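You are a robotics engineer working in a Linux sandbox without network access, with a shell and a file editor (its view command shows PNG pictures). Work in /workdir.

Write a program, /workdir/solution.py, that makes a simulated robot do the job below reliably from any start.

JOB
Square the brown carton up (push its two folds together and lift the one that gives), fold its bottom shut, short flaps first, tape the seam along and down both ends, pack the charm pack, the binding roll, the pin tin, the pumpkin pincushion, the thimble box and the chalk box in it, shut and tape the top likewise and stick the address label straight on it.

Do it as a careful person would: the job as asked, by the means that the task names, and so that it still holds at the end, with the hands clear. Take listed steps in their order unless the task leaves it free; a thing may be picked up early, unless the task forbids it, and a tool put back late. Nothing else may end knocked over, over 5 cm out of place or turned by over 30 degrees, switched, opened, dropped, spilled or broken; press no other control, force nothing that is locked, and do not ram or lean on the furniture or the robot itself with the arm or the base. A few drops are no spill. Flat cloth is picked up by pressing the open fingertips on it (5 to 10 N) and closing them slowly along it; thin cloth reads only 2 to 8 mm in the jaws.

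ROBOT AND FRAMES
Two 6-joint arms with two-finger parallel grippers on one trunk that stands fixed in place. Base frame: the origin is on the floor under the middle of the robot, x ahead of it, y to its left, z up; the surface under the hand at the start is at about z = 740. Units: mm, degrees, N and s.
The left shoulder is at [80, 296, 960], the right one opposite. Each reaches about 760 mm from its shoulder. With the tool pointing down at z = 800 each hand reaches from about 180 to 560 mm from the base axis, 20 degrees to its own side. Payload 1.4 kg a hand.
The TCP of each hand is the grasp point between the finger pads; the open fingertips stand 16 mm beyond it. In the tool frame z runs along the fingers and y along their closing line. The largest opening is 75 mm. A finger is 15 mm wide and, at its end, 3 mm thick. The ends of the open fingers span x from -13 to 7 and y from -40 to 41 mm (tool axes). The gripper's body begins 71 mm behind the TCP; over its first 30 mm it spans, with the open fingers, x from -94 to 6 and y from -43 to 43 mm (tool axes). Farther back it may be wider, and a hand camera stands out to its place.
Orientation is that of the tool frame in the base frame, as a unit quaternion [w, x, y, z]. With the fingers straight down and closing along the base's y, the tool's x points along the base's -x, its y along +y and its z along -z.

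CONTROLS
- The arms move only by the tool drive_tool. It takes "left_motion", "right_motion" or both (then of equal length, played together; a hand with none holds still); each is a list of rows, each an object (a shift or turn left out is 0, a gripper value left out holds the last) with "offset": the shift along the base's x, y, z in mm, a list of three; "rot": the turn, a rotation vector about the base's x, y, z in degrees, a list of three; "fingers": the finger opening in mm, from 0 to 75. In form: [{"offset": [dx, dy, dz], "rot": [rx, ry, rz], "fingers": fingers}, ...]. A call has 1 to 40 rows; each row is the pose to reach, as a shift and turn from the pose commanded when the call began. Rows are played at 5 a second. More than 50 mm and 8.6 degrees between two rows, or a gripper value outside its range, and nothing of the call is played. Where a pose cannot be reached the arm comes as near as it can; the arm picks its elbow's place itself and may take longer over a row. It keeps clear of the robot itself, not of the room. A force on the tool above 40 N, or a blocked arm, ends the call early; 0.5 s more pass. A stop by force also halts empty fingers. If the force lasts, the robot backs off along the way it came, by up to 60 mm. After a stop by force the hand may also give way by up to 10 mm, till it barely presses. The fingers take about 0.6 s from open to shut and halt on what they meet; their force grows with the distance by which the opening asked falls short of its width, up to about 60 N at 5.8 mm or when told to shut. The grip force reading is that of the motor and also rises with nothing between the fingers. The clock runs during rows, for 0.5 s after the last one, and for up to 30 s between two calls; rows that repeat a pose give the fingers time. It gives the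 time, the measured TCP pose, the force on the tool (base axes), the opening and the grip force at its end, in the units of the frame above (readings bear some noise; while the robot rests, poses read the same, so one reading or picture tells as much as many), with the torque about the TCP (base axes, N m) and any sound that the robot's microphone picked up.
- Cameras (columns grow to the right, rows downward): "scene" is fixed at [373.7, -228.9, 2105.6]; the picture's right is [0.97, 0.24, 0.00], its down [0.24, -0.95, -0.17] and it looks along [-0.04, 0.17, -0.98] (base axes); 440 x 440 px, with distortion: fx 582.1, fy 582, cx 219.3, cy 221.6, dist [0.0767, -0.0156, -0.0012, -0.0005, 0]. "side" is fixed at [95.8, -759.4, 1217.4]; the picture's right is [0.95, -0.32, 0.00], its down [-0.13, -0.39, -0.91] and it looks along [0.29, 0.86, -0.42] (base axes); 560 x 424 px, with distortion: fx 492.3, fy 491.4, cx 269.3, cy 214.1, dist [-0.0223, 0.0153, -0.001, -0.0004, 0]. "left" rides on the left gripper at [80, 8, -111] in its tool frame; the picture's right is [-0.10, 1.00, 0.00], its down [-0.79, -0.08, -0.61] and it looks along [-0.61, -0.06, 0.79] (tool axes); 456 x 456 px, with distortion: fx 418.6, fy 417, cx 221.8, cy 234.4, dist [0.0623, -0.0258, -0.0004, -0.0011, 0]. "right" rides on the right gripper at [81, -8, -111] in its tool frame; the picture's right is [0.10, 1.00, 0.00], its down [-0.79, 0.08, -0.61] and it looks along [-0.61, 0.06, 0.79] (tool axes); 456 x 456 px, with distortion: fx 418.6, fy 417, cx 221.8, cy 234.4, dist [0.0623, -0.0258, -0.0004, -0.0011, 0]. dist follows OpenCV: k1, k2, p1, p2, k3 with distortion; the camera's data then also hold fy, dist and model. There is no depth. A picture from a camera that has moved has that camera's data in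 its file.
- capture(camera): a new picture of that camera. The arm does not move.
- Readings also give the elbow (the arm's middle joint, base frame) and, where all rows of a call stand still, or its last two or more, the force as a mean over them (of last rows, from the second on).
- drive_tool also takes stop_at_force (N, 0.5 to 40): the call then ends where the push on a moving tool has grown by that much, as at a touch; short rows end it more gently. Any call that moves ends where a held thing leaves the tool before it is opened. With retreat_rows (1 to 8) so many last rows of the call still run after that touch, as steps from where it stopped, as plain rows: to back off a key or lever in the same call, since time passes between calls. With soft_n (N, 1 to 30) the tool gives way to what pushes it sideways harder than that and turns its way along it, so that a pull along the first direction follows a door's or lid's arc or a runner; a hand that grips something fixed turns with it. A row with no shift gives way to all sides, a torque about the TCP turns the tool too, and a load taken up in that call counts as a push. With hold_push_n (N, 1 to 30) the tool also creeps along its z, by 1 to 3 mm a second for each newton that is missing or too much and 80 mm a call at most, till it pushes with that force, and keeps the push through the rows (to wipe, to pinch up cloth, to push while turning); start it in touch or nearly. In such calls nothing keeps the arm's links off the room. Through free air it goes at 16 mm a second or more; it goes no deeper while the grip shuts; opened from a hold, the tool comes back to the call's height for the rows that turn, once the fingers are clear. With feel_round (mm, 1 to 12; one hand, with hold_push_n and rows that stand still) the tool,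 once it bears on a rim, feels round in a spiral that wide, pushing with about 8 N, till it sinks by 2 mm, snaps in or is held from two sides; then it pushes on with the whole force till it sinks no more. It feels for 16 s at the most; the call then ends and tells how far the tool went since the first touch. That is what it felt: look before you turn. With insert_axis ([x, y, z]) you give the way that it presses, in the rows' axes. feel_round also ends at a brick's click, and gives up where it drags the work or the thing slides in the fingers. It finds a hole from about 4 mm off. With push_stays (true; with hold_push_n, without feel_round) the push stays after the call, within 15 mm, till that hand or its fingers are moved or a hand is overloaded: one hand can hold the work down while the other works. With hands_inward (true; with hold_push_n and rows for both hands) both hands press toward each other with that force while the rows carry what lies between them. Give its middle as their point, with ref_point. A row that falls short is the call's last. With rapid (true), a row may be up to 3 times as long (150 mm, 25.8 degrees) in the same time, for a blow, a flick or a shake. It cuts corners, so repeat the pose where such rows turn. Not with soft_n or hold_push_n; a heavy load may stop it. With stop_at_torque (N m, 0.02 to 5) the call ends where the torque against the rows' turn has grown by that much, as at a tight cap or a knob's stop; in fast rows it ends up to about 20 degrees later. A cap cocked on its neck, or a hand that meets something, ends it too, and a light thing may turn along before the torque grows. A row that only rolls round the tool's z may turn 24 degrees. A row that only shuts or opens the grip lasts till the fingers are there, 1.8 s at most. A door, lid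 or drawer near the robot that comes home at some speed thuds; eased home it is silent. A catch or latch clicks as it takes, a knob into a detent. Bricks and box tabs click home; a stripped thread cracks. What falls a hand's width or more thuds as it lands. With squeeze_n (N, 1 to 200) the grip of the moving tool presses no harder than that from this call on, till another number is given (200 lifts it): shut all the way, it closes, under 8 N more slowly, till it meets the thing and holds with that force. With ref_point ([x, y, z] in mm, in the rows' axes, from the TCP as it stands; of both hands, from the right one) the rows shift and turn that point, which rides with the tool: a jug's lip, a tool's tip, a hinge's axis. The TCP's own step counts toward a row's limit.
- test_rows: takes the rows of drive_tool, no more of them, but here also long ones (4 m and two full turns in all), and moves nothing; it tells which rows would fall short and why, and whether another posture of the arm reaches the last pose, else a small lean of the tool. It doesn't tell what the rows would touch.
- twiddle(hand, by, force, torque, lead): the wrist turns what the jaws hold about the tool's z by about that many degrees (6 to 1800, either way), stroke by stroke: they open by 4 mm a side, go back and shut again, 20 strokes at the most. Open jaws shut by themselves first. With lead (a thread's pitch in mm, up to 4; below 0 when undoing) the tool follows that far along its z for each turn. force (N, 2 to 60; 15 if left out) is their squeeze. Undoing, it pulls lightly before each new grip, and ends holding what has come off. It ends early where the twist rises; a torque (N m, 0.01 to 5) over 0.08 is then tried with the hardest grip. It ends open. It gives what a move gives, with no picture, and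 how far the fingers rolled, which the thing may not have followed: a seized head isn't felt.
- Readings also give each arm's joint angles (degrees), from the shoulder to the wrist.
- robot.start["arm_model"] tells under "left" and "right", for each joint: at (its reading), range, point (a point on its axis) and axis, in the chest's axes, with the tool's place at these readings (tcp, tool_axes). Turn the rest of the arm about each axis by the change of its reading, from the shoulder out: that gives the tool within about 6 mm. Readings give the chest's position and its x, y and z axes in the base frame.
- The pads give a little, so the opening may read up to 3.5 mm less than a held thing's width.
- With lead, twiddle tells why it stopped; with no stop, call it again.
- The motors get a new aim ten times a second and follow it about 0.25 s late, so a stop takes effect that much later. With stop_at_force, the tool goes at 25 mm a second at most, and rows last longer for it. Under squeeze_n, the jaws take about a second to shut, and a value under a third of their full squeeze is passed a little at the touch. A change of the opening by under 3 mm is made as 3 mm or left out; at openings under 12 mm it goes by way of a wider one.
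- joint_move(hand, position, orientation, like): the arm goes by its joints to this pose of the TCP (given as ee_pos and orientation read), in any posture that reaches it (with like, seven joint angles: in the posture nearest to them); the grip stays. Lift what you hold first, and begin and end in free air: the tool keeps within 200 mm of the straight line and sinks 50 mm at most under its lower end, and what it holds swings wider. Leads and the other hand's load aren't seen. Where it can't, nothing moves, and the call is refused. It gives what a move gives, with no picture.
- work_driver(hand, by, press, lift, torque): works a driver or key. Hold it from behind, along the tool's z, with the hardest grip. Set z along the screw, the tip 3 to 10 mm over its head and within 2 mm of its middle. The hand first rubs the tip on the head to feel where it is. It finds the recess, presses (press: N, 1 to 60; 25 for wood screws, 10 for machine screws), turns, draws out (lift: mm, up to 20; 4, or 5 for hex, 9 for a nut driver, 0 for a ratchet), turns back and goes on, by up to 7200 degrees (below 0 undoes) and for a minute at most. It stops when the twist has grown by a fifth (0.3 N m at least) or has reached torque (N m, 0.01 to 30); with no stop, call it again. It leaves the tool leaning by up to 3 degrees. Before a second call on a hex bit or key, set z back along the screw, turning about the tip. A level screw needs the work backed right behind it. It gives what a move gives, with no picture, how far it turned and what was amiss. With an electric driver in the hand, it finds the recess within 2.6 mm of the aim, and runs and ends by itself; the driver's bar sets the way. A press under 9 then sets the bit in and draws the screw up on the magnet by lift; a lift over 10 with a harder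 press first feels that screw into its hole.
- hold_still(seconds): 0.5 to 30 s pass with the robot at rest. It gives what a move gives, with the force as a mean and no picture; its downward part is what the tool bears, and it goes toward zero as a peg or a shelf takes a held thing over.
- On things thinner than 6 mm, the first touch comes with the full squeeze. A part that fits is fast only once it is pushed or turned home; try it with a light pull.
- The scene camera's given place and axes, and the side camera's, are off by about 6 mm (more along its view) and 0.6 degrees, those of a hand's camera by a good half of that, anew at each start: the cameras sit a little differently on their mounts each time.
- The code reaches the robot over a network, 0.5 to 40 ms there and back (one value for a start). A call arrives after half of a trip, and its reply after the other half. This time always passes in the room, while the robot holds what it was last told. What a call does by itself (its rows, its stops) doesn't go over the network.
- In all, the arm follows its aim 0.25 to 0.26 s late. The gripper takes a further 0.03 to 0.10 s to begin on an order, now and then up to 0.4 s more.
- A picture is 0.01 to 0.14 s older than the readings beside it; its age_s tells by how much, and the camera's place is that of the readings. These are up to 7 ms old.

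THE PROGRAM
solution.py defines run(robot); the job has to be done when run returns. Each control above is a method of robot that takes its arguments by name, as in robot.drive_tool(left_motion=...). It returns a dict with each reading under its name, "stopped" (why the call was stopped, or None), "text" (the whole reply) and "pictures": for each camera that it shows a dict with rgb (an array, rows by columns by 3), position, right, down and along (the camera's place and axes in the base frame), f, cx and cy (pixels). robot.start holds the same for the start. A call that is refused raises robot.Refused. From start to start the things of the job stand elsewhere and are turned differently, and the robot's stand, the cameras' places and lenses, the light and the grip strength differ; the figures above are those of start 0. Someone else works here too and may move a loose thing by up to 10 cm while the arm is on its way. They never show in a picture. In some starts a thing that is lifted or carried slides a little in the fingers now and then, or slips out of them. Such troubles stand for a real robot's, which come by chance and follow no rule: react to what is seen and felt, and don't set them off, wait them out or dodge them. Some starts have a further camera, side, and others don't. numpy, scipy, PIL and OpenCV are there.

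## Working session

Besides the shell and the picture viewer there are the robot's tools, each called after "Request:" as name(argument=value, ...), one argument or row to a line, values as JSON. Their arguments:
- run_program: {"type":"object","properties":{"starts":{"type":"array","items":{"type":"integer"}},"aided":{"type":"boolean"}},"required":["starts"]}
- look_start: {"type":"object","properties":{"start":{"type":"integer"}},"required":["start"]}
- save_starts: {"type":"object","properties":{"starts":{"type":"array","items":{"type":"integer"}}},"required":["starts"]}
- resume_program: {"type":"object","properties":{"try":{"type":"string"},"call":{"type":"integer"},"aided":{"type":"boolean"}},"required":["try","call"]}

Start 0 reads:
t: 0.0
left_ee_pos: [313.0, 241.6, 955.7]
left_orientation: [0.004, 0.0, 1.0, -0.004]
left_wrist_force: [0.2, -0.2, 0.1]
left_wrist_torque: [-0.05, -0.01, -0.01]
left_gripper_width: 75.1
left_grip_force: 0.1
left_joint angles: [10.9, 6.5, 0.0, 103.2, 69.8, 89.6, 11.0]
left_elbow: [109.0, 290.9, 1221.9]
right_ee_pos: [270.8, -19.7, 954.4]
right_orientation: [-0.004, -0.002, 1.0, -0.007]
right_wrist_force: [0.1, 0.5, -0.5]
right_wrist_torque: [0.01, 0.01, 0.01]
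right_gripper_width: 75.1
right_grip_force: 0.0
right_joint angles: [47.9, 24.8, 0.0, 80.2, 75.8, 90.3, 47.7]
right_elbow: [146.9, -203.0, 1200.1]
chest position: [-0.0, -0.0, 960.1]
chest axes: [[1.0, -0.0002, 0.0], [0.0002, 1.0, 0.0], [0.0, 0.0, 1.0]]
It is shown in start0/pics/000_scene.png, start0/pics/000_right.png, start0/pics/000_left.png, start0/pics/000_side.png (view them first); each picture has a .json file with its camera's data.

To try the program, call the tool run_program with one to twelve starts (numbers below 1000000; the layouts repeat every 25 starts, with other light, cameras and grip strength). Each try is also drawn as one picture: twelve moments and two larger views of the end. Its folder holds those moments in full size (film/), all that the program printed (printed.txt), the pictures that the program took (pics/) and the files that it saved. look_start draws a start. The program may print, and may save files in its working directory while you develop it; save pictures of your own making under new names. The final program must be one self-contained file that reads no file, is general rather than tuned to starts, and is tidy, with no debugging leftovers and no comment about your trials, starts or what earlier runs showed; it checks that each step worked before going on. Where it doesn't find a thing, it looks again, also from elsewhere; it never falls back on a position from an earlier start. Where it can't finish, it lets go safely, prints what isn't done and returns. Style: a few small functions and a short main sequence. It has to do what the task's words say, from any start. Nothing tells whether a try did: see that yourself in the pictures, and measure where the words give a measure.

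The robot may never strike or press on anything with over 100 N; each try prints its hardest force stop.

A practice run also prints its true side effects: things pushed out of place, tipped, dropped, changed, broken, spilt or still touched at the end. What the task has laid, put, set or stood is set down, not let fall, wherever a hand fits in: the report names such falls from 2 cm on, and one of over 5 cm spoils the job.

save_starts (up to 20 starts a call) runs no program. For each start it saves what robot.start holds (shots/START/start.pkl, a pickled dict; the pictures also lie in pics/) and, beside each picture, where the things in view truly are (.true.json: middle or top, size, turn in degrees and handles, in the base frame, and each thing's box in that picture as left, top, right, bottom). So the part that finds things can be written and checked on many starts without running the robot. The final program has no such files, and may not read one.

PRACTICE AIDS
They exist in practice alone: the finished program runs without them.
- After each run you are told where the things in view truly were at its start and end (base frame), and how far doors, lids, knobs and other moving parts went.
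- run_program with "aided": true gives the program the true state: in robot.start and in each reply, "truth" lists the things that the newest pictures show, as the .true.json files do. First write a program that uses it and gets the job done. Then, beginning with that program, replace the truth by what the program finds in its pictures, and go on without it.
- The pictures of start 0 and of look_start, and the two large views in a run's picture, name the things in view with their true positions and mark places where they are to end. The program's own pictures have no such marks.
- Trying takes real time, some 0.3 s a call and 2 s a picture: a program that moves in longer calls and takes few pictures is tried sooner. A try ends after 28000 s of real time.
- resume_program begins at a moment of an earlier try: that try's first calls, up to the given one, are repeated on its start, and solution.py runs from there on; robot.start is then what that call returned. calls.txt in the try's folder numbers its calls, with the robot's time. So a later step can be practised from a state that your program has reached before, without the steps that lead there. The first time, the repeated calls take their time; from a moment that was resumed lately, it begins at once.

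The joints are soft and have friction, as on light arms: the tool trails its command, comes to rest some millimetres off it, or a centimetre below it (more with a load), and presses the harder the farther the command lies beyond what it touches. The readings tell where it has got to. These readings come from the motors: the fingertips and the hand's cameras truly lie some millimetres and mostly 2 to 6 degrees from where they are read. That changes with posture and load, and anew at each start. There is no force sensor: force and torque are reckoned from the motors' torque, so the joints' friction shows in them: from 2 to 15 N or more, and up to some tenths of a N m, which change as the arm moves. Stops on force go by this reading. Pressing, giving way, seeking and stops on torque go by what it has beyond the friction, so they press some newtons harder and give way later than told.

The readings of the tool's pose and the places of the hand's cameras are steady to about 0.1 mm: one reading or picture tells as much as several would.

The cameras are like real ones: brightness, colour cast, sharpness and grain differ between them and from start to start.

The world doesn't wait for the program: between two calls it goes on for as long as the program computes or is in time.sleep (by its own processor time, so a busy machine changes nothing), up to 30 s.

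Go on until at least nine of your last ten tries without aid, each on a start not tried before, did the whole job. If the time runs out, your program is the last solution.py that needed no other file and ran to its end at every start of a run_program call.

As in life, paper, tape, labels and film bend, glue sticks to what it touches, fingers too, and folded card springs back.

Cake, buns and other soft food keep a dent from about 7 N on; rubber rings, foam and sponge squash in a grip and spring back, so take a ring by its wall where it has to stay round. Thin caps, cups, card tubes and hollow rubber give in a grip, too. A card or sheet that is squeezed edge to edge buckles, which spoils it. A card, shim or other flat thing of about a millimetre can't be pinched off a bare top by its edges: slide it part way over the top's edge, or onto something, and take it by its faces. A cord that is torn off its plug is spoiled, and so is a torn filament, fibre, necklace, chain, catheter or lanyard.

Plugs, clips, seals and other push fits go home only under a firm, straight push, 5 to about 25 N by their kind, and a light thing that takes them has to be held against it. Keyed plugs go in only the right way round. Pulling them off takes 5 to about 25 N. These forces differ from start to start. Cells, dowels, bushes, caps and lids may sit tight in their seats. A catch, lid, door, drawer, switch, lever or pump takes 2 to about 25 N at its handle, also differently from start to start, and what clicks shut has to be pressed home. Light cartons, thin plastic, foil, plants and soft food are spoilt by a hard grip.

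```bash
cd /workdir && ls -laR . | head -50 && cat start0/pics/*.json | head -150; nproc; free -g
```

```text
.:
total 16
drwxr-xr-x  4 agent agent 4096 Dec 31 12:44 .
drwxr-xr-x 22 root  root  4096 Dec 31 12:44 ..
drwxr-xr-x  2 agent agent 4096 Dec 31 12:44 pics
drwxr-xr-x  3 agent agent 4096 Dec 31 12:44 start0

./pics:
total 8
drwxr-xr-x 2 agent agent 4096 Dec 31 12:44 .
drwxr-xr-x 4 agent agent 4096 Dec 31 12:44 ..

./start0:
total 12
drwxr-xr-x 3 agent agent 4096 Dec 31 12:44 .
drwxr-xr-x 4 agent agent 4096 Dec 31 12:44 ..
drwxr-xr-x 2 agent agent 4096 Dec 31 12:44 pics

./start0/pics:
total 1228
drwxr-xr-x 2 agent agent   4096 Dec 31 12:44 .
drwxr-xr-x 3 agent agent   4096 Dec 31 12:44 ..
-rw-r--r-- 1 agent agent    275 Jan  1  1970 000_left.json
-rw-r--r-- 1 agent agent 250733 Jan  1  1970 000_left.png
-rw-r--r-- 1 agent agent    277 Jan  1  1970 000_right.json
-rw-r--r-- 1 agent agent 275584 Jan  1  1970 000_right.png
-rw-r--r-- 1 agent agent    274 Jan  1  1970 000_scene.json
-rw-r--r-- 1 agent agent 319083 Jan  1  1970 000_scene.png
-rw-r--r-- 1 agent agent    275 Jan  1  1970 000_side.json
-rw-r--r-- 1 agent agent 380235 Jan  1  1970 000_side.png
{"position": [231.4, 250.0, 1066.3], "right": [0.0974, 0.9952, -0.0076], "down": [0.7836, -0.072, 0.617], "along": [0.6136, -0.066, -0.7868], "f": 418.6, "cx": 221.8, "cy": 234.4, "fy": 417.0, "dist": [0.0623, -0.0258, -0.0004, -0.0011, 0], "model": "radial", "age_s": 0.027}{"position": [191.5, -25.7, 1065.9], "right": [-0.1001, 0.9948, -0.0136], "down": [0.7911, 0.0879, 0.6054], "along": [0.6034, 0.0499, -0.7959], "f": 418.6, "cx": 221.8, "cy": 234.4, "fy": 417.0, "dist": [0.0623, -0.0258, -0.0004, -0.0011, 0], "model": "radial", "age_s": 0.027}{"position": [373.7, -228.9, 2105.6], "right": [0.9695, 0.245, 0.0], "down":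 [0.2413, -0.9549, -0.1728], "along": [-0.0423, 0.1676, -0.985], "f": 582.1, "cx": 219.3, "cy": 221.6, "fy": 582.0, "dist": [0.0767, -0.0156, -0.0012, -0.0005, 0], "model": "radial", "age_s": 0.047}{"position": [95.8, -759.4, 1217.4], "right": [0.9481, -0.3181, 0.0], "down": [-0.1321, -0.3937, -0.9097], "along": [0.2894, 0.8624, -0.4153], "f": 492.3, "cx": 269.3, "cy": 214.1, "fy": 491.4, "dist": [-0.0223, 0.0153, -0.001, -0.0004, 0], "model": "radial", "age_s": 0.034}2
               total        used        free      shared  buff/cache   available
Mem:               3           0           3           0           0           3
Swap:              0           0           0
```

View /workdir/start0/pics/000_scene.png

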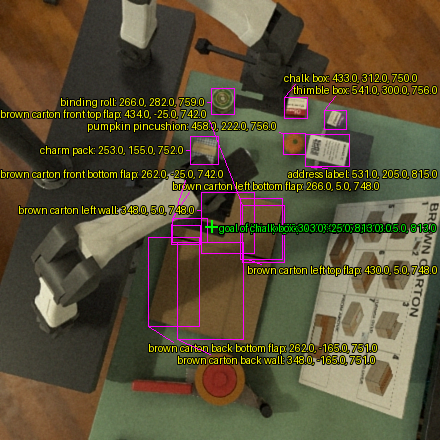

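View /workdir/start0/pics/000_side.png

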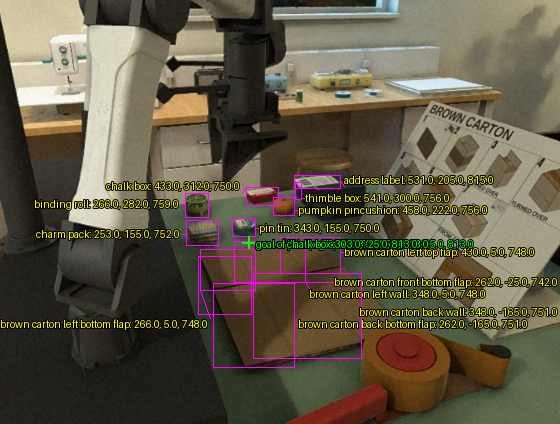

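View /workdir/start0/pics/000_left.png

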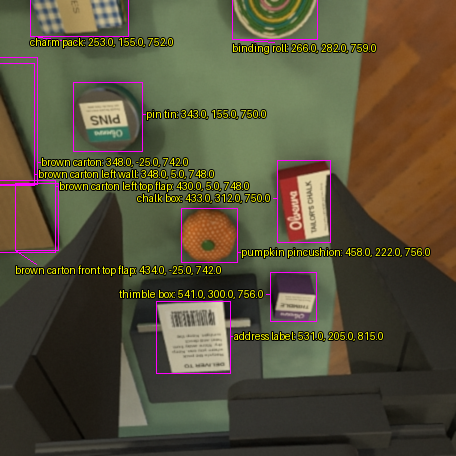

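View /workdir/start0/pics/000_right.png

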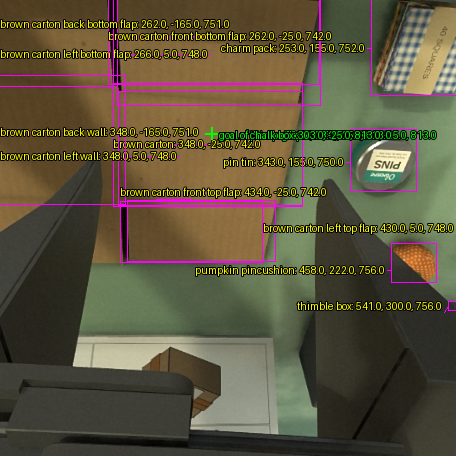

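Request:
save_starts(
  starts=[0,1,2,3,4,5,6,7,8,9,10,11,12,13,14,15,16,17,18,19],
)

```text
shots/0: start.pkl, pics/000_scene.true.json, pics/000_right.true.json, pics/000_left.true.json, pics/000_side.true.json
shots/1: start.pkl, pics/000_scene.true.json, pics/000_right.true.json, pics/000_left.true.json, pics/000_side.true.json
shots/2: start.pkl, pics/000_scene.true.json, pics/000_right.true.json, pics/000_left.true.json, pics/000_side.true.json
shots/3: start.pkl, pics/000_scene.true.json, pics/000_right.true.json, pics/000_left.true.json, pics/000_side.true.json
shots/4: start.pkl, pics/000_scene.true.json, pics/000_right.true.json, pics/000_left.true.json, pics/000_side.true.json
shots/5: start.pkl, pics/000_scene.true.json, pics/000_right.true.json, pics/000_left.true.json, pics/000_side.true.json
shots/6: start.pkl, pics/000_scene.true.json, pics/000_right.true.json, pics/000_left.true.json, pics/000_side.true.json
shots/7: start.pkl, pics/000_scene.true.json, pics/000_right.true.json, pics/000_left.true.json, pics/000_side.true.json
shots/8: start.pkl, pics/000_scene.true.json, pics/000_right.true.json, pics/000_left.true.json, pics/000_side.true.json
shots/9: start.pkl, pics/000_scene.true.json, pics/000_right.true.json, pics/000_left.true.json, pics/000_side.true.json
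shots/10: start.pkl, pics/000_scene.true.json, pics/000_right.true.json, pics/000_left.true.json, pics/000_side.true.json
shots/11: start.pkl, pics/000_scene.true.json, pics/000_right.true.json, pics/000_left.true.json, pics/000_side.true.json
shots/12: start.pkl, pics/000_scene.true.json, pics/000_right.true.json, pics/000_left.true.json, pics/000_side.true.json
shots/13: start.pkl, pics/000_scene.true.json, pics/000_right.true.json, pics/000_left.true.json, pics/000_side.true.json
shots/14: start.pkl, pics/000_scene.true.json, pics/000_right.true.json, pics/000_left.true.json, pics/000_side.true.json
shots/15: start.pkl, pics/000_scene.true.json, pics/000_right.true.json, pics/000_left.true.json, pics/000_side.true.json
shots/16: start.pkl, pics/000_scene.true.json, pics/000_right.true.json, pics/000_left.true.json, pics/000_side.true.json
shots/17: start.pkl, pics/000_scene.true.json, pics/000_right.true.json, pics/000_left.true.json, pics/000_side.true.json
shots/18: start.pkl, pics/000_scene.true.json, pics/000_right.true.json, pics/000_left.true.json, pics/000_side.true.json
shots/19: start.pkl, pics/000_scene.true.json, pics/000_right.true.json, pics/000_left.true.json, pics/000_side.true.json
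```

```bash
cd /workdir && ls -R shots | head -30
```

```text
shots:
0
1
10
11
12
13
14
15
16
17
18
19
2
3
4
5
6
7
8
9

shots/0:
pics
start.pkl

shots/0/pics:
000_left.json
000_left.png
000_left.true.json
```

```bash
cd /workdir && cat shots/0/pics/000_scene.true.json; echo; python3 -c "
import pickle
d=pickle.load(open('shots/0/start.pkl','rb'))
for k,v in d.items():
    if k!='pictures': print(k,':',v)
for k,v in d['pictures'].items(): print(k,{a:(b if a!='rgb' else b.shape) for a,b in v.items()})
"; python3 -c "import cv2,scipy,numpy,sys;print(cv2.__version__,scipy.__version__,numpy.__version__,sys.version)"; pip list 2>/dev/null
```

```text
{"time_s": 0.0, "things": [{"name": "brown carton", "centre": [348.0, -25.0, 742.0], "size": [200.0, 101.0, 4.0], "yaw": -90.0, "tilt": 0, "foot_top_z": [740.0, 743.0]}, {"name": "charm pack", "centre": [253.0, 155.0, 752.0], "size": [55.0, 55.0, 24.0], "yaw": -90.0, "tilt": 0, "foot_top_z": [740.0, 764.0], "box": [190, 136, 218, 164]}, {"name": "brown carton inside", "top": [303.0, -25.0, 813.0], "size": [188.0, 128.0], "yaw": -90.0}, {"name": "binding roll", "centre": [266.0, 282.0, 759.0], "size": [52.0, 51.0, 38.0], "yaw": 173.0, "tilt": 0, "foot_top_z": [740.0, 778.0], "box": [211, 88, 234, 114]}, {"name": "pin tin", "centre": [343.0, 155.0, 750.0], "size": [50.0, 48.0, 21.0], "yaw": -90.0, "tilt": 0, "foot_top_z": [740.0, 761.0]}, {"name": "pumpkin pincushion", "centre": [458.0, 222.0, 756.0], "size": [51.0, 50.0, 32.0], "yaw": -61.0, "tilt": 0, "foot_top_z": [740.0, 772.0], "box": [283, 133, 305, 154]}, {"name": "thimble box", "centre": [541.0, 300.0, 756.0], "size": [36.0, 36.0, 32.0], "yaw": -100.0, "tilt": 0, "foot_top_z": [740.0, 772.0], "box": [324, 110, 346, 129]}, {"name": "chalk box", "centre": [433.0, 312.0, 750.0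], "size": [66.0, 42.0, 20.0], "yaw": -172.0, "tilt": 0, "foot_top_z": [740.0, 760.0], "box": [284, 97, 307, 118]}, {"name": "address label", "centre": [531.0, 205.0, 815.0], "size": [56.0, 90.0, 0.0], "yaw": -90.0, "tilt": 0, "foot_top_z": [814.0, 816.0], "box": [305, 134, 349, 166]}, {"name": "brown carton left bottom flap", "centre": [266.0, 5.0, 748.0], "handles": [[238.0, -17.0, 749.0]], "moves": "turns", "axis": [0.0, -1.0, 0.03], "pivot": [301.0, 5.0, 748.0], "now": 0.0, "shut_open": [90.0, 0.0], "box": [172, 218, 207, 242]}, {"name": "brown carton front bottom flap", "centre": [262.0, -25.0, 742.0], "handles": [[234.0, 7.0, 742.0]], "moves": "turns", "axis": [0.0, 1.0, 0.0], "pivot": [297.0, -25.0, 742.0], "now": 0.0, "shut_open": [90.0, 0.0], "box": [171, 225, 200, 244]}, {"name": "brown carton left wall", "centre": [348.0, 5.0, 748.0], "moves": "turns", "axis": [-1.0, 0.0, 0.0], "pivot": [348.0, -65.0, 749.0], "now": 2.0, "shut_open": [90.0, 0.0], "box": [201, 192, 254, 253]}, {"name": "brown carton back bottom flap", "centre": [262.0, -165.0, 751.0], "handles": [[234.0, -197.0, 751.0]], "moves": "turns", "axis": [0.0, -1.0, 0.0], "pivot": [297.0, -165.0, 751.0], "now": 0.0, "shut_open": [90.0, 0.0], "box": [148, 237, 199, 326]}, {"name": "brown carton left top flap", "centre": [430.0, 5.0, 748.0], "handles": [[458.0, 5.0, 748.0]], "moves": "turns", "axis": [0.0, 1.0, -0.03], "pivot": [395.0, 5.0, 748.0], "now": 0.0, "shut_open": [90.0, 0.0], "box": [240, 198, 282, 259]}, {"name": "brown carton back wall", "centre": [348.0, -165.0, 751.0], "moves": "turns", "axis": [-1.0, 0.0, 0.0], "pivot": [348.0, -265.0, 749.0], "now": 178.0, "shut_open": [90.0, 0.0], "box": [177, 242, 243, 339]}, {"name": "brown carton front top flap", "centre": [434.0, -25.0, 742.0], "handles":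 [[462.0, -25.0, 742.0]], "moves": "turns", "axis": [0.0, -1.0, 0.0], "pivot": [399.0, -25.0, 742.0], "now": 0.0, "shut_open": [90.0, 0.0], "box": [242, 205, 284, 262]}]}
stopped : None
text : t: 0.0
left_ee_pos: [313.0, 241.6, 955.7]
left_orientation: [0.004, 0.0, 1.0, -0.004]
left_wrist_force: [0.2, -0.2, 0.1]
left_wrist_torque: [-0.05, -0.01, -0.01]
left_gripper_width: 75.1
left_grip_force: 0.1
left_joint angles: [10.9, 6.5, 0.0, 103.2, 69.8, 89.6, 11.0]
left_elbow: [109.0, 290.9, 1221.9]
right_ee_pos: [270.8, -19.7, 954.4]
right_orientation: [-0.004, -0.002, 1.0, -0.007]
right_wrist_force: [0.1, 0.5, -0.5]
right_wrist_torque: [0.01, 0.01, 0.01]
right_gripper_width: 75.1
right_grip_force: 0.0
right_joint angles: [47.9, 24.8, 0.0, 80.2, 75.8, 90.3, 47.7]
right_elbow: [146.9, -203.0, 1200.1]
chest position: [-0.0, -0.0, 960.1]
chest axes: [[1.0, -0.0002, 0.0], [0.0002, 1.0, 0.0], [0.0, 0.0, 1.0]]
t : 0.0
left_ee_pos : [313.0, 241.6, 955.7]
left_orientation : [0.004, 0.0, 1.0, -0.004]
left_wrist_force : [0.2, -0.2, 0.1]
left_wrist_torque : [-0.05, -0.01, -0.01]
left_gripper_width : 75.1
left_grip_force : 0.1
left_joint angles : [10.9, 6.5, 0.0, 103.2, 69.8, 89.6, 11.0]
left_elbow : [109.0, 290.9, 1221.9]
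right_ee_pos : [270.8, -19.7, 954.4]
right_orientation : [-0.004, -0.002, 1.0, -0.007]
right_wrist_force : [0.1, 0.5, -0.5]
right_wrist_torque : [0.01, 0.01, 0.01]
right_gripper_width : 75.1
right_grip_force : 0.0
right_joint angles : [47.9, 24.8, 0.0, 80.2, 75.8, 90.3, 47.7]
right_elbow : [146.9, -203.0, 1200.1]
chest position : [-0.0, -0.0, 960.1]
chest axes : [[1.0, -0.0002, 0.0], [0.0002, 1.0, 0.0], [0.0, 0.0, 1.0]]
arm_model : {'left': {'at': [10.9, 6.48, 0.0, 103.23, 69.83, 89.62, 10.96], 'range': [[-148.0, 173.0], [-88.0, 118.0], [0.0, 0.0], [2.0, 175.0], [-88.0, 88.0], [2.0, 178.0], [-118.0, 118.0]], 'point': [[60.0, 300.0, -40.9], [79.6, 296.2, 0.0], [79.6, 296.2, 0.0], [108.9, 290.6, 262.3], [355.2, 243.1, 236.2], [394.6, 235.6, 162.5], [356.1, 242.8, 126.9]], 'axis': [[0.0, 0.0, -1.0], [0.189, 0.982, 0.0], [0.0, 0.0, 0.0], [0.189, 0.982, 0.0], [0.189, 0.982, 0.0], [0.9819, -0.189, 0.0082], [-0.0068, 0.0081, 0.9999]], 'slides': [False, False, False, False, False, False, False], 'tcp': [313.0, 241.7, -4.4], 'tool_axes': [[-1.0, -0.001, -0.0068], [-0.001, 1.0, -0.0081], [0.0068, -0.0081, -0.9999]]}, 'right': {'at': [47.88, 24.76, 0.0, 80.25, 75.84, 90.29, 47.7], 'range': [[-148.0, 173.0], [-88.0, 118.0], [0.0, 0.0], [2.0, 175.0], [-88.0, 88.0], [2.0, 178.0], [-118.0, 118.0]], 'point': [[60.0, -300.0, -40.9], [73.4, -285.1, 0.0], [73.4, -285.1, 0.0], [147.5, -203.1, 239.7], [316.7, -16.1, 234.3], [342.4, 12.4, 159.7], [315.7, -17.4, 125.0]], 'axis': [[0.0, 0.0, 1.0], [-0.7418, 0.6707, 0.0], [0.0, 0.0, 0.0], [-0.7418, 0.6707, 0.0], [-0.7418, 0.6707, 0.0], [-0.6706, -0.7417, 0.0147], [-0.0061, -0.0142, -0.9999]], 'slides': [False, False, False, False, False, False, False], 'tcp': [270.9, -19.4, -5.7], 'tool_axes': [[-1.0, -0.0031, 0.0062], [-0.0032, 0.9999, -0.0142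], [-0.0061, -0.0142, -0.9999]]}}
scene {'position': array([ 373.7, -228.9, 2105.6]), 'right': array([0.9695, 0.245 , 0.    ]), 'down': array([ 0.2413, -0.9549, -0.1728]), 'along': array([-0.0423,  0.1676, -0.985 ]), 'f': 582.1, 'cx': 219.3, 'cy': 221.6, 'fy': 582.0, 'dist': array([ 0.0767, -0.0156, -0.0012, -0.0005,  0.    ]), 'model': 'radial', 'age_s': 0.047, 'rgb': (440, 440, 3)}
right {'position': array([ 191.5,  -25.7, 1065.9]), 'right': array([-0.1001,  0.9948, -0.0136]), 'down': array([0.7911, 0.0879, 0.6054]), 'along': array([ 0.6034,  0.0499, -0.7959]), 'f': 418.6, 'cx': 221.8, 'cy': 234.4, 'fy': 417.0, 'dist': array([ 0.0623, -0.0258, -0.0004, -0.0011,  0.    ]), 'model': 'radial', 'age_s': 0.027, 'rgb': (456, 456, 3)}
left {'position': array([ 231.4,  250. , 1066.3]), 'right': array([ 0.0974,  0.9952, -0.0076]), 'down': array([ 0.7836, -0.072 ,  0.617 ]), 'along': array([ 0.6136, -0.066 , -0.7868]), 'f': 418.6, 'cx': 221.8, 'cy': 234.4, 'fy': 417.0, 'dist': array([ 0.0623, -0.0258, -0.0004, -0.0011,  0.    ]), 'model': 'radial', 'age_s': 0.027, 'rgb': (456, 456, 3)}
side {'position': array([  95.8, -759.4, 1217.4]), 'right': array([ 0.9481, -0.3181,  0.    ]), 'down': array([-0.1321, -0.3937, -0.9097]), 'along': array([ 0.2894,  0.8624, -0.4153]), 'f': 492.3, 'cx': 269.3, 'cy': 214.1, 'fy': 491.4, 'dist': array([-0.0223,  0.0153, -0.001 , -0.0004,  0.    ]), 'model': 'radial', 'age_s': 0.034, 'rgb': (424, 560, 3)}
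4.12.0 1.16.1 2.3.5 3.13.15 (main, Aug  5 2026, 12:25:43) [GCC 15.3.0]
```

Request:
save_starts(
  starts=[20,21,22,23,24],
)

```text
shots/20: start.pkl, pics/000_scene.true.json, pics/000_right.true.json, pics/000_left.true.json, pics/000_side.true.json
shots/21: start.pkl, pics/000_scene.true.json, pics/000_right.true.json, pics/000_left.true.json, pics/000_side.true.json
shots/22: start.pkl, pics/000_scene.true.json, pics/000_right.true.json, pics/000_left.true.json, pics/000_side.true.json
shots/23: start.pkl, pics/000_scene.true.json, pics/000_right.true.json, pics/000_left.true.json, pics/000_side.true.json
shots/24: start.pkl, pics/000_scene.true.json, pics/000_right.true.json, pics/000_left.true.json, pics/000_side.true.json
```

```bash
cd /workdir && mkdir -p v && python3 -c "
import pickle,cv2,numpy as np
d=pickle.load(open('shots/0/start.pkl','rb'))
for k,v in d['pictures'].items():
    cv2.imwrite(f'v/s0_{k}.png',cv2.resize(v['rgb'][:,:,::-1],None,fx=2.5,fy=2.5,interpolation=cv2.INTER_CUBIC))
ims=[]
for s in range(25):
    d=pickle.load(open(f'shots/{s}/start.pkl','rb'))
    print(s,list(d['pictures']),d['pictures']['scene']['rgb'].shape,d['pictures']['scene']['position'],d['left_ee_pos'],d['right_ee_pos'])
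    ims.append(cv2.resize(d['pictures']['scene']['rgb'][:,:,::-1],(440,440)))
cv2.imwrite('v/sc_a.png',np.vstack([np.hstack(ims[i*4:i*4+4]) for i in range(3)]))
cv2.imwrite('v/sc_b.png',np.vstack([np.hstack(ims[12+i*4:12+i*4+4]) for i in range(3)]))
"
```

```text
0 ['scene', 'right', 'left', 'side'] (440, 440, 3) [ 373.7 -228.9 2105.6] [313.0, 241.6, 955.7] [270.8, -19.7, 954.4]
1 ['scene', 'right', 'left', 'side'] (440, 440, 3) [ 207.9  341.  2082.6] [280.4, 181.3, 1008.9] [259.2, -83.3, 990.2]
2 ['scene', 'right', 'left', 'side'] (440, 440, 3) [ 340.1 -251.1 1755.1] [315.2, 106.3, 955.6] [297.6, -151.1, 976.2]
3 ['scene', 'right', 'left', 'side'] (440, 440, 3) [ 583.   -49.9 1778.9] [313.4, 113.2, 955.7] [333.1, -212.6, 955.1]
4 ['scene', 'right', 'left', 'side'] (440, 440, 3) [ 408.6  138.  1848.5] [263.2, 456.3, 992.5] [315.9, -105.6, 955.2]
5 ['scene', 'right', 'left', 'side'] (440, 440, 3) [ 379.8   99.1 1885.5] [302.4, 397.0, 955.4] [304.4, -251.1, 1012.3]
6 ['scene', 'right', 'left', 'side'] (440, 440, 3) [ 700.8   -3.8 1753.8] [355.2, 167.0, 955.8] [354.2, -171.6, 954.9]
7 ['scene', 'right', 'left', 'side'] (440, 440, 3) [ 112.1   62.6 1773.8] [300.2, 298.4, 976.1] [272.4, -12.1, 954.9]
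8 ['scene', 'right', 'left', 'side'] (440, 440, 3) [ 343.   122.1 1813.1] [256.0, 471.0, 979.2] [316.6, -106.0, 955.4]
9 ['scene', 'right', 'left', 'side'] (440, 440, 3) [ 133.3   74.2 2050.8] [323.0, 79.7, 956.2] [322.9, -281.1, 1023.0]
10 ['scene', 'right', 'left', 'side'] (440, 440, 3) [ 186.4  237.8 1806.9] [277.5, 438.4, 955.1] [302.1, -141.3, 999.4]
11 ['scene', 'right', 'left', 'side'] (440, 440, 3) [ 132.4  -45.9 1821.8] [279.2, 438.1, 1004.6] [321.7, -228.4, 1009.7]
12 ['scene', 'right', 'left', 'side'] (440, 440, 3) [  60.1 -107.5 2078.8] [313.3, 117.7, 976.0] [338.3, -203.1, 955.3]
13 ['scene', 'right', 'left', 'side'] (440, 440, 3) [ 657.5  -49.  1757.9] [314.9, 241.6, 956.8] [272.3, -26.5, 990.8]
14 ['scene', 'right', 'left', 'side'] (440, 440, 3) [ 290.5  111.3 2170.6] [272.7, 447.8, 1010.9] [309.9, -123.0, 955.6]
15 ['scene', 'right', 'left', 'side'] (440, 440, 3) [ 222.7   72.6 1850.6] [299.6, 401.9, 953.4] [371.3, -324.8, 955.0]
16 ['scene', 'right', 'left', 'side'] (440, 440, 3) [ 250.3  129.2 1875.7] [282.1, 432.0, 954.0] [330.2, -214.8, 981.3]
17 ['scene', 'right', 'left', 'side'] (440, 440, 3) [ 461.2  185.7 1832.6] [300.3, 402.4, 953.0] [273.8, -191.7, 1025.9]
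18 ['scene', 'right', 'left', 'side'] (440, 440, 3) [ 150.5  180.6 1828.9] [293.1, 412.4, 976.4] [334.9, -286.0, 955.8]
19 ['scene', 'right', 'left', 'side'] (440, 440, 3) [ -68.   -35.8 2097.3] [374.5, 252.1, 955.2] [269.4, -47.7, 988.3]
20 ['scene', 'right', 'left', 'side'] (440, 440, 3) [ 496.9  -81.3 2134.5] [333.8, 210.5, 996.2] [255.3, -94.4, 1007.3]
21 ['scene', 'right', 'left', 'side'] (440, 440, 3) [ 150.5   64.5 1725. ] [325.3, 77.4, 955.0] [317.1, -234.1, 1026.0]
22 ['scene', 'right', 'left', 'side'] (440, 440, 3) [ 577.    -5.5 1851.3] [277.2, 436.6, 1006.2] [279.8, -182.6, 1023.9]
23 ['scene', 'right', 'left', 'side'] (440, 440, 3) [ 513.3   53.6 1815. ] [258.4, 470.4, 1019.4] [255.8, -92.5, 1013.7]
24 ['scene', 'right', 'left', 'side'] (440, 440, 3) [ 543.3  129.2 1746. ] [333.5, 208.0, 954.3] [322.3, -89.6, 955.1]
```

View /workdir/v/s0_scene.png

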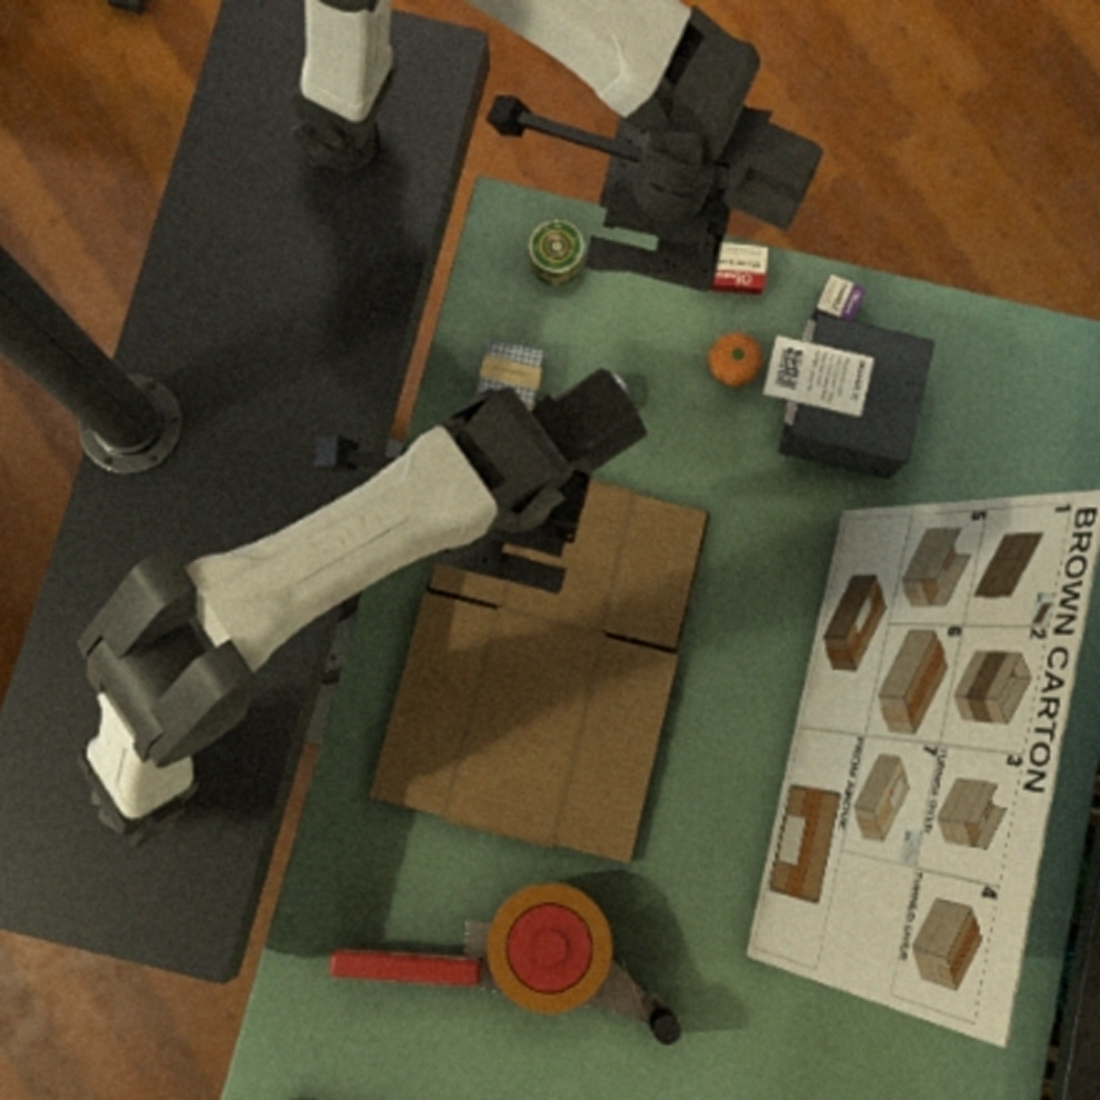

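View /workdir/v/s0_side.png

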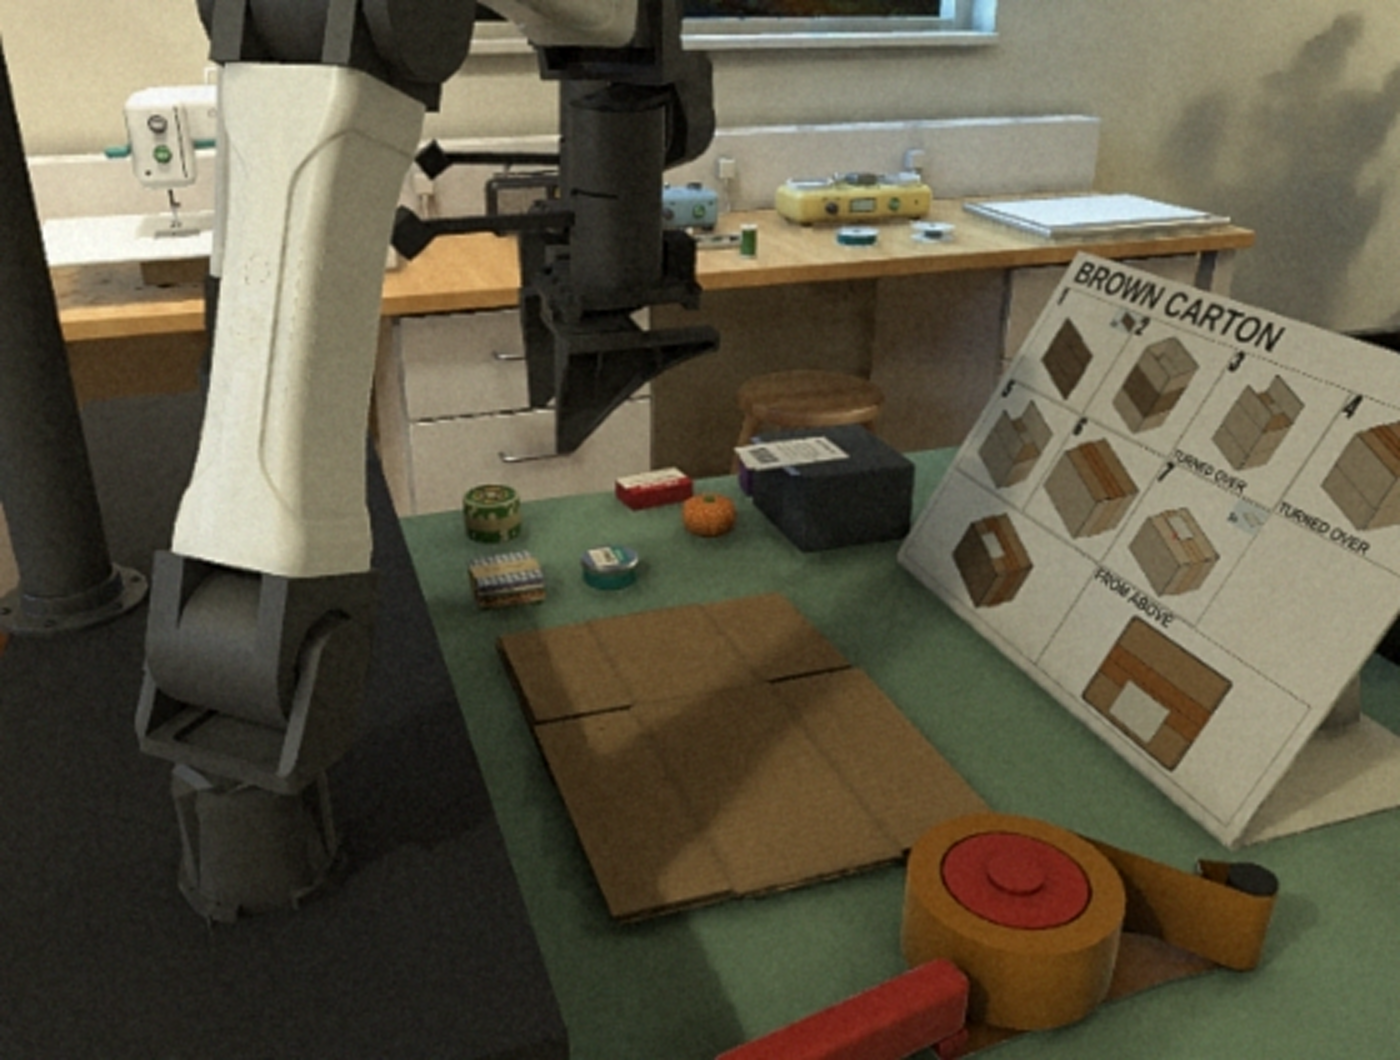

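View /workdir/v/sc_a.png

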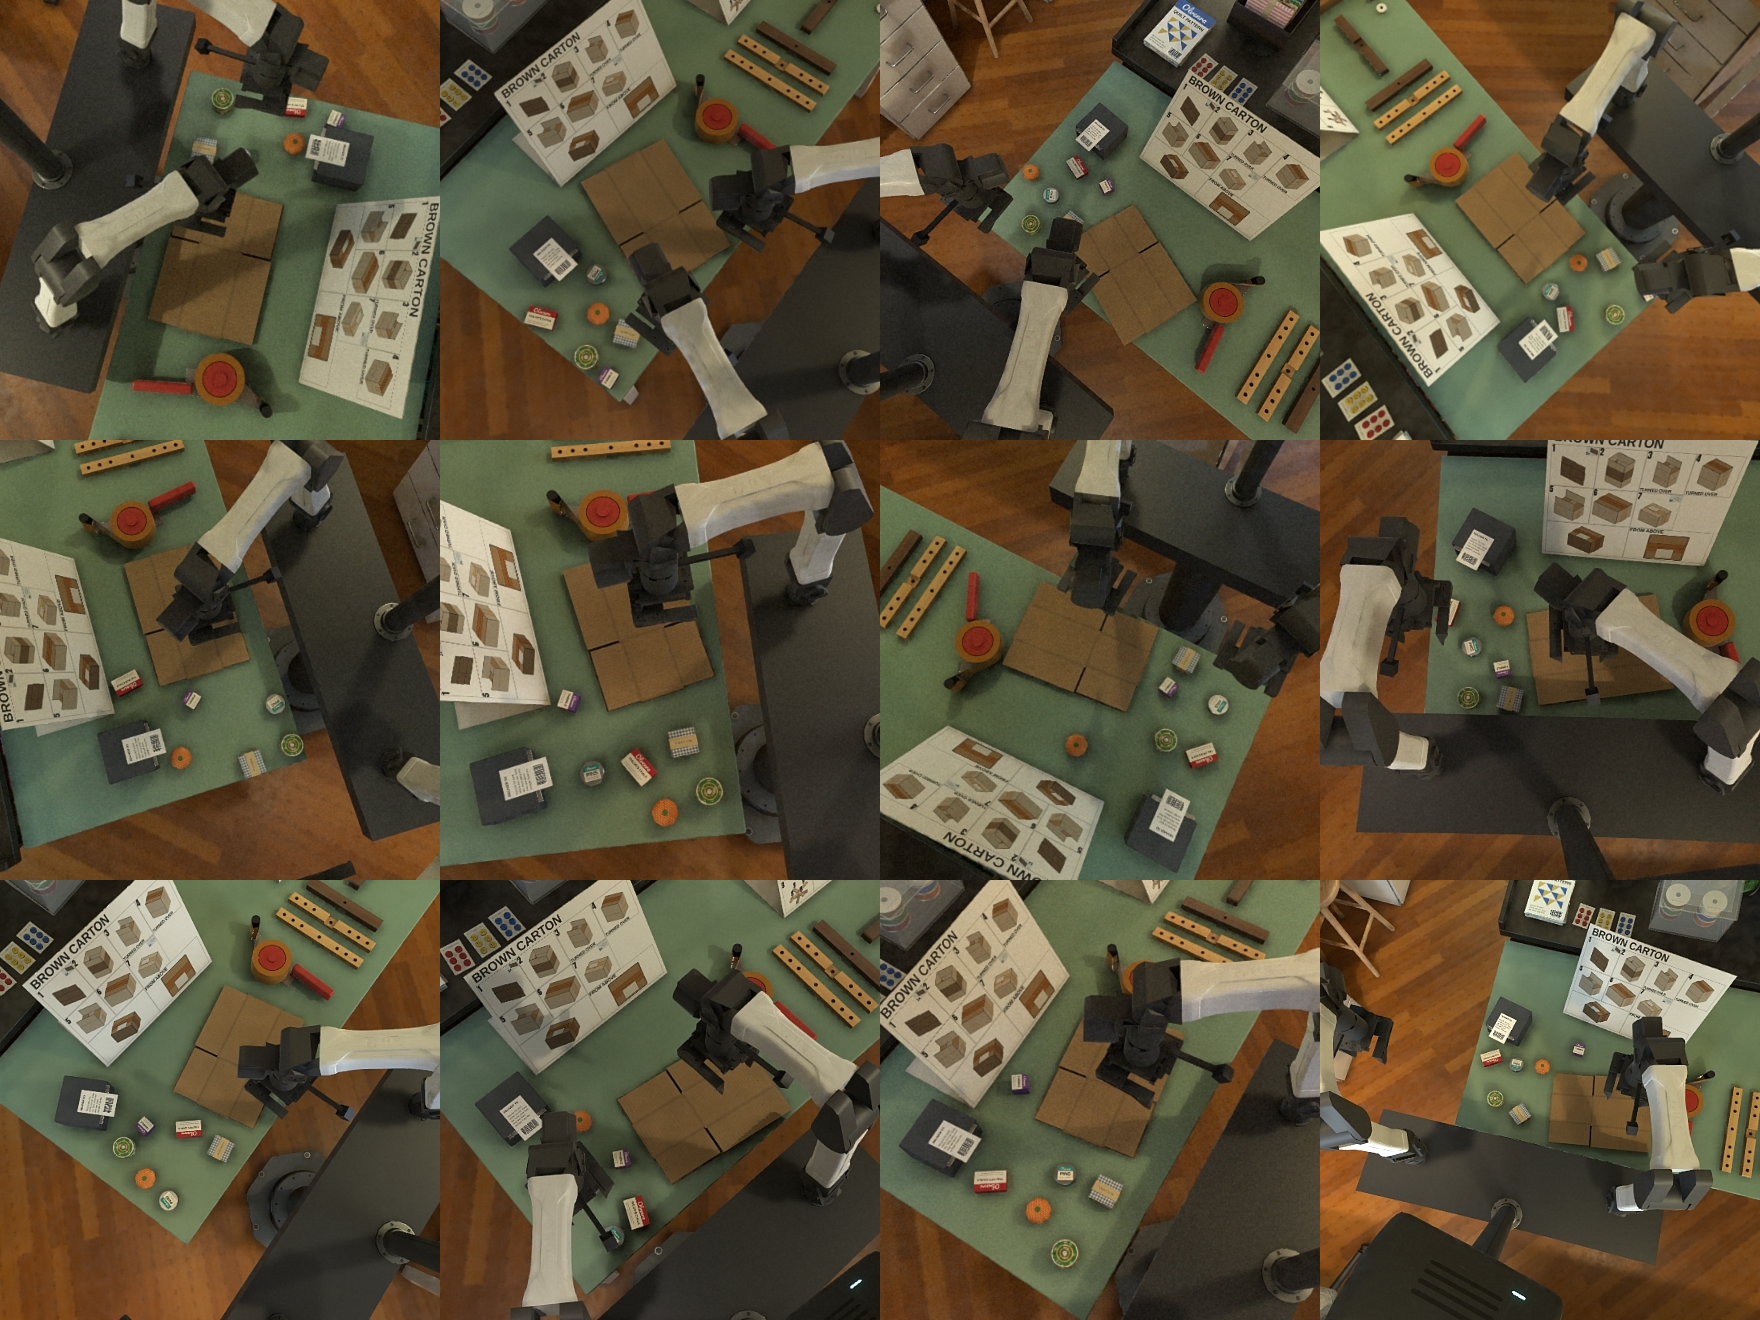

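```bash
cd /workdir && cat > tr.py <<'E'
import json,glob
def truth(s):
    T={}
    for f in glob.glob(f'shots/{s}/pics/*.true.json'):
        for t in json.load(open(f))['things']: T[t['name']]=t
    return T
E
python3 -c "
from tr import *
names=set()
for s in range(25):
    T=truth(s); names|=set(T)
    o=''
    for n in ['brown carton','address label','tape gun','tape dispenser']:
        if n in T: o+=f\" {n[:7]} {T[n]['centre']} {T[n]['size']} {T[n]['yaw']}\"
    print(s,o.replace('.0',''))
print(names)
"
```

```text
0  brown c [348, -25, 742] [200, 101, 4] -90 address [531, 205, 815] [56, 90, 0] -90
1  brown c [464, -28, 742] [200, 101, 4] -22 address [625, 195, 815] [56, 90, 0] -98
2  brown c [498, -199, 742] [200, 101, 4] -112 address [722, 67, 815] [56, 90, 0] -95
3  brown c [498, -175, 742] [200, 101, 4] -90 address [681, 55, 815] [56, 90, 0] -90
4  brown c [398, -125, 742] [200, 101, 4] -90 address [581, 105, 815] [56, 90, 0] -90
5  brown c [379, -240, 742] [200, 101, 4] -77 address [631, 7, 815] [56, 90, 0] -78
6  brown c [452, -112, 742] [200, 101, 4] -84 address [720, 181, 815] [56, 90, 0] -89
7  brown c [327, -8, 742] [200, 101, 4] -81 address [564, 233, 815] [56, 90, 0] -117
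8  brown c [488, -111, 742] [200, 101, 4] -79 address [702, 149, 815] [56, 90, 0] -62
9  brown c [380, -207, 742] [200, 101, 4] -98 address [596, 68, 815] [56, 90, 0] -89
10  brown c [431, -158, 742] [200, 101, 4] -81 address [622, 100, 815] [56, 90, 0] -86
11  address [509, 161, 815] [56, 90, 0] -104
12  brown c [398, -175, 742] [200, 101, 4] -90 address [581, 55, 815] [56, 90, 0] -90
13  brown c [373, -27, 742] [200, 101, 4] -72 address [631, 205, 815] [56, 90, 0] -90
14  address [502, 63, 815] [56, 90, 0] -84
15  brown c [438, -274, 742] [200, 101, 4] -90 address [623, -19, 815] [56, 90, 0] -87
16  brown c [459, -154, 742] [200, 101, 4] -90 address [736, -13, 815] [56, 90, 0] -92
17  brown c [386, -224, 742] [200, 101, 4] -63 address [583, 55, 815] [56, 90, 0] -97
18  address [592, 107, 815] [56, 90, 0] -105
19  brown c [357, -50, 742] [200, 101, 4] -94 address [560, 246, 815] [56, 90, 0] -97
20  brown c [398, -75, 742] [200, 101, 4] -90 address [581, 155, 815] [56, 90, 0] -90
21  brown c [451, -205, 742] [200, 101, 4] -107 address [624, 86, 815] [56, 90, 0] -115
22  brown c [488, -194, 742] [200, 101, 4] -89 address [655, 51, 815] [56, 90, 0] -91
23  brown c [427, -111, 742] [200, 101, 4] -86 address [586, 187, 815] [56, 90, 0] -89
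24  brown c [375, -35, 742] [200, 101, 4] -70 address [681, 193, 815] [56, 90, 0] -86
{'brown carton', 'chalk box', 'charm pack', 'brown carton inside', 'brown carton left top flap', 'brown carton back top flap', 'brown carton front top flap', 'brown carton left bottom flap', 'pumpkin pincushion', 'brown carton right wall', 'brown carton right bottom flap', 'brown carton back bottom flap', 'brown carton back wall', 'binding roll', 'label feeder', 'brown carton right top flap', 'address label', 'pin tin', 'brown carton left wall', 'thimble box', 'brown carton front bottom flap'}
```

```bash
cd /workdir && cat > cam.py <<'E'
import numpy as np,cv2
def project(p,X):
    X=np.asarray(X,float); d=X-np.asarray(p['position'])
    z=d@np.asarray(p['along']); x=d@np.asarray(p['right'])/z; y=d@np.asarray(p['down'])/z
    k1,k2,p1,p2,k3=p.get('dist',[0]*5); r=x*x+y*y; s=1+k1*r+k2*r*r+k3*r**3
    u=x*s+2*p1*x*y+p2*(r+2*x*x); v=y*s+p1*(r+2*y*y)+2*p2*x*y
    bad=(z<=1)|(r>1.2)
    u=np.where(bad,-1e4,u*p['f']+p['cx']); v=np.where(bad,-1e4,v*p.get('fy',p['f'])+p['cy'])
    return np.stack([u,v],-1)
def ray(p,uv):
    K=np.array([[p['f'],0,p['cx']],[0,p.get('fy',p['f']),p['cy']],[0,0,1]])
    n=cv2.undistortPoints(np.asarray(uv,float).reshape(-1,1,2),K,np.asarray(p.get('dist',[0]*5),float)).reshape(-1,2)
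    d=n[:,:1]*np.asarray(p['right'])+n[:,1:]*np.asarray(p['down'])+np.asarray(p['along'])
    return d/np.linalg.norm(d,axis=1,keepdims=True)
def onz(p,uv,z):
    d=ray(p,uv); o=np.asarray(p['position']); return o+d*((z-o[2])/d[:,2:])
def ortho(p,z,x0,x1,y0,y1,res):
    xs=np.arange(x1,x0,-res); ys=np.arange(y1,y0,-res)
    X,Y=np.meshgrid(xs,ys,indexing='ij')
    uv=project(p,np.stack([X,Y,np.full_like(X,z,dtype=float)],-1)).astype(np.float32)
    return cv2.remap(p['rgb'],uv[...,0],uv[...,1],cv2.INTER_LINEAR)
E
python3 -c "
import pickle,cv2,numpy as np
from cam import *
ims=[]
for s in range(25):
    d=pickle.load(open(f'shots/{s}/start.pkl','rb'))
    im=ortho(d['pictures']['scene'],745,100,950,-750,500,3.)[:,:,::-1].copy()
    for x in range(200,950,200): cv2.line(im,(0,int((950-x)/3)),(999,int((950-x)/3)),(255,255,0),1)
    for y in range(-600,500,300): cv2.line(im,(int((500-y)/3),0),(int((500-y)/3),999),(255,255,0),1)
    cv2.putText(im,str(s),(5,25),0,.9,(0,255,255),2)
    ims.append(im)
ims+= [ims[0]*0]*3
cv2.imwrite('v/sc_a.png',np.vstack([np.hstack(ims[i*4:i*4+4]) for i in range(7)]))
from tr import *
for s in [1,2,5,6]:
  T=truth(s)
  for n,t in T.items():
    t.pop('box',0)
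    if s==1 or 'feeder' in n or 'right' in n or 'back top' in n: print(s,str(t).replace('.0,',',').replace('.0]',']'))
"
```

```text
1 {'name': 'brown carton', 'centre': [464, -28, 742], 'size': [200, 101, 4], 'yaw': -22, 'tilt': 0, 'foot_top_z': [740, 743]}
1 {'name': 'charm pack', 'centre': [396, 222, 752], 'size': [55, 55, 24], 'yaw': -69, 'tilt': 0, 'foot_top_z': [740, 764]}
1 {'name': 'brown carton inside', 'top': [447, -69, 813], 'size': [188, 128], 'yaw': -22.0}
1 {'name': 'binding roll', 'centre': [434, 320, 759], 'size': [52, 51, 38], 'yaw': -98, 'tilt': 0, 'foot_top_z': [740, 778]}
1 {'name': 'pin tin', 'centre': [542, 158, 750], 'size': [50, 48, 21], 'yaw': 95, 'tilt': 0, 'foot_top_z': [740, 761]}
1 {'name': 'pumpkin pincushion', 'centre': [478, 228, 756], 'size': [51, 50, 32], 'yaw': -90, 'tilt': 0, 'foot_top_z': [740, 772]}
1 {'name': 'thimble box', 'centre': [369, 325, 756], 'size': [36, 36, 32], 'yaw': -84, 'tilt': 0, 'foot_top_z': [740, 772]}
1 {'name': 'chalk box', 'centre': [578, 315, 750], 'size': [66, 42, 20], 'yaw': -157, 'tilt': 0, 'foot_top_z': [740, 760]}
1 {'name': 'address label', 'centre': [625, 195, 815], 'size': [56, 90, 0], 'yaw': -98, 'tilt': 0, 'foot_top_z': [814, 816]}
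1 {'name': 'brown carton left bottom flap', 'centre': [405, -93, 748], 'handles': [[415, -126, 749]], 'moves': 'turns', 'axis': [0.93, -0.37, 0.03], 'pivot': [418, -60, 748], 'now': 0, 'shut_open': [90, 0]}
1 {'name': 'brown carton front bottom flap', 'centre': [431, -108, 742], 'handles': [[391, -121, 742]], 'moves': 'turns', 'axis': [-0.93, 0.38, 0], 'pivot': [445, -75, 742], 'now': 0, 'shut_open': [90, 0]}
1 {'name': 'brown carton left wall', 'centre': [436, -16, 748], 'moves': 'turns', 'axis': [-0.38, -0.93, 0], 'pivot': [501, -43, 749], 'now': 2, 'shut_open': [90, 0]}
1 {'name': 'brown carton left top flap', 'centre': [467, 60, 748], 'handles': [[477, 85, 748]], 'moves': 'turns', 'axis': [-0.93, 0.37, -0.03], 'pivot': [453, 27, 748], 'now': 0, 'shut_open': [90, 0]}
1 {'name': 'brown carton front top flap', 'centre': [496, 52, 742], 'handles': [[506, 78, 742]], 'moves': 'turns', 'axis': [0.93, -0.38, 0], 'pivot': [483, 19, 742], 'now': 0, 'shut_open': [90, 0]}
1 {'name': 'brown carton back bottom flap', 'centre': [561, -160, 751], 'handles': [[581, -197, 751]], 'moves': 'turns', 'axis': [0.93, -0.38, 0], 'pivot': [574, -127, 751], 'now': 0, 'shut_open': [90, 0]}
1 {'name': 'brown carton back wall', 'centre': [593, -80, 751], 'moves': 'turns', 'axis': [-0.38, -0.93, 0], 'pivot': [686, -118, 749], 'now': 178, 'shut_open': [90, 0]}
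2 {'name': 'brown carton right bottom flap', 'centre': [358, -326, 744], 'handles': [[341, -295, 743]], 'moves': 'turns', 'axis': [0.37, 0.93, -0.03], 'pivot': [391, -339, 744], 'now': -0, 'shut_open': [90, 0]}
6 {'name': 'brown carton right bottom flap', 'centre': [389, -290, 744], 'handles': [[360, -270, 743]], 'moves': 'turns', 'axis': [-0.11, 0.99, -0.03], 'pivot': [425, -286, 744], 'now': -0, 'shut_open': [90, 0]}
6 {'name': 'brown carton right wall', 'centre': [471, -281, 744], 'moves': 'turns', 'axis': [-0.99, -0.11, 0], 'pivot': [463, -211, 743], 'now': 2, 'shut_open': [90, 0]}
```

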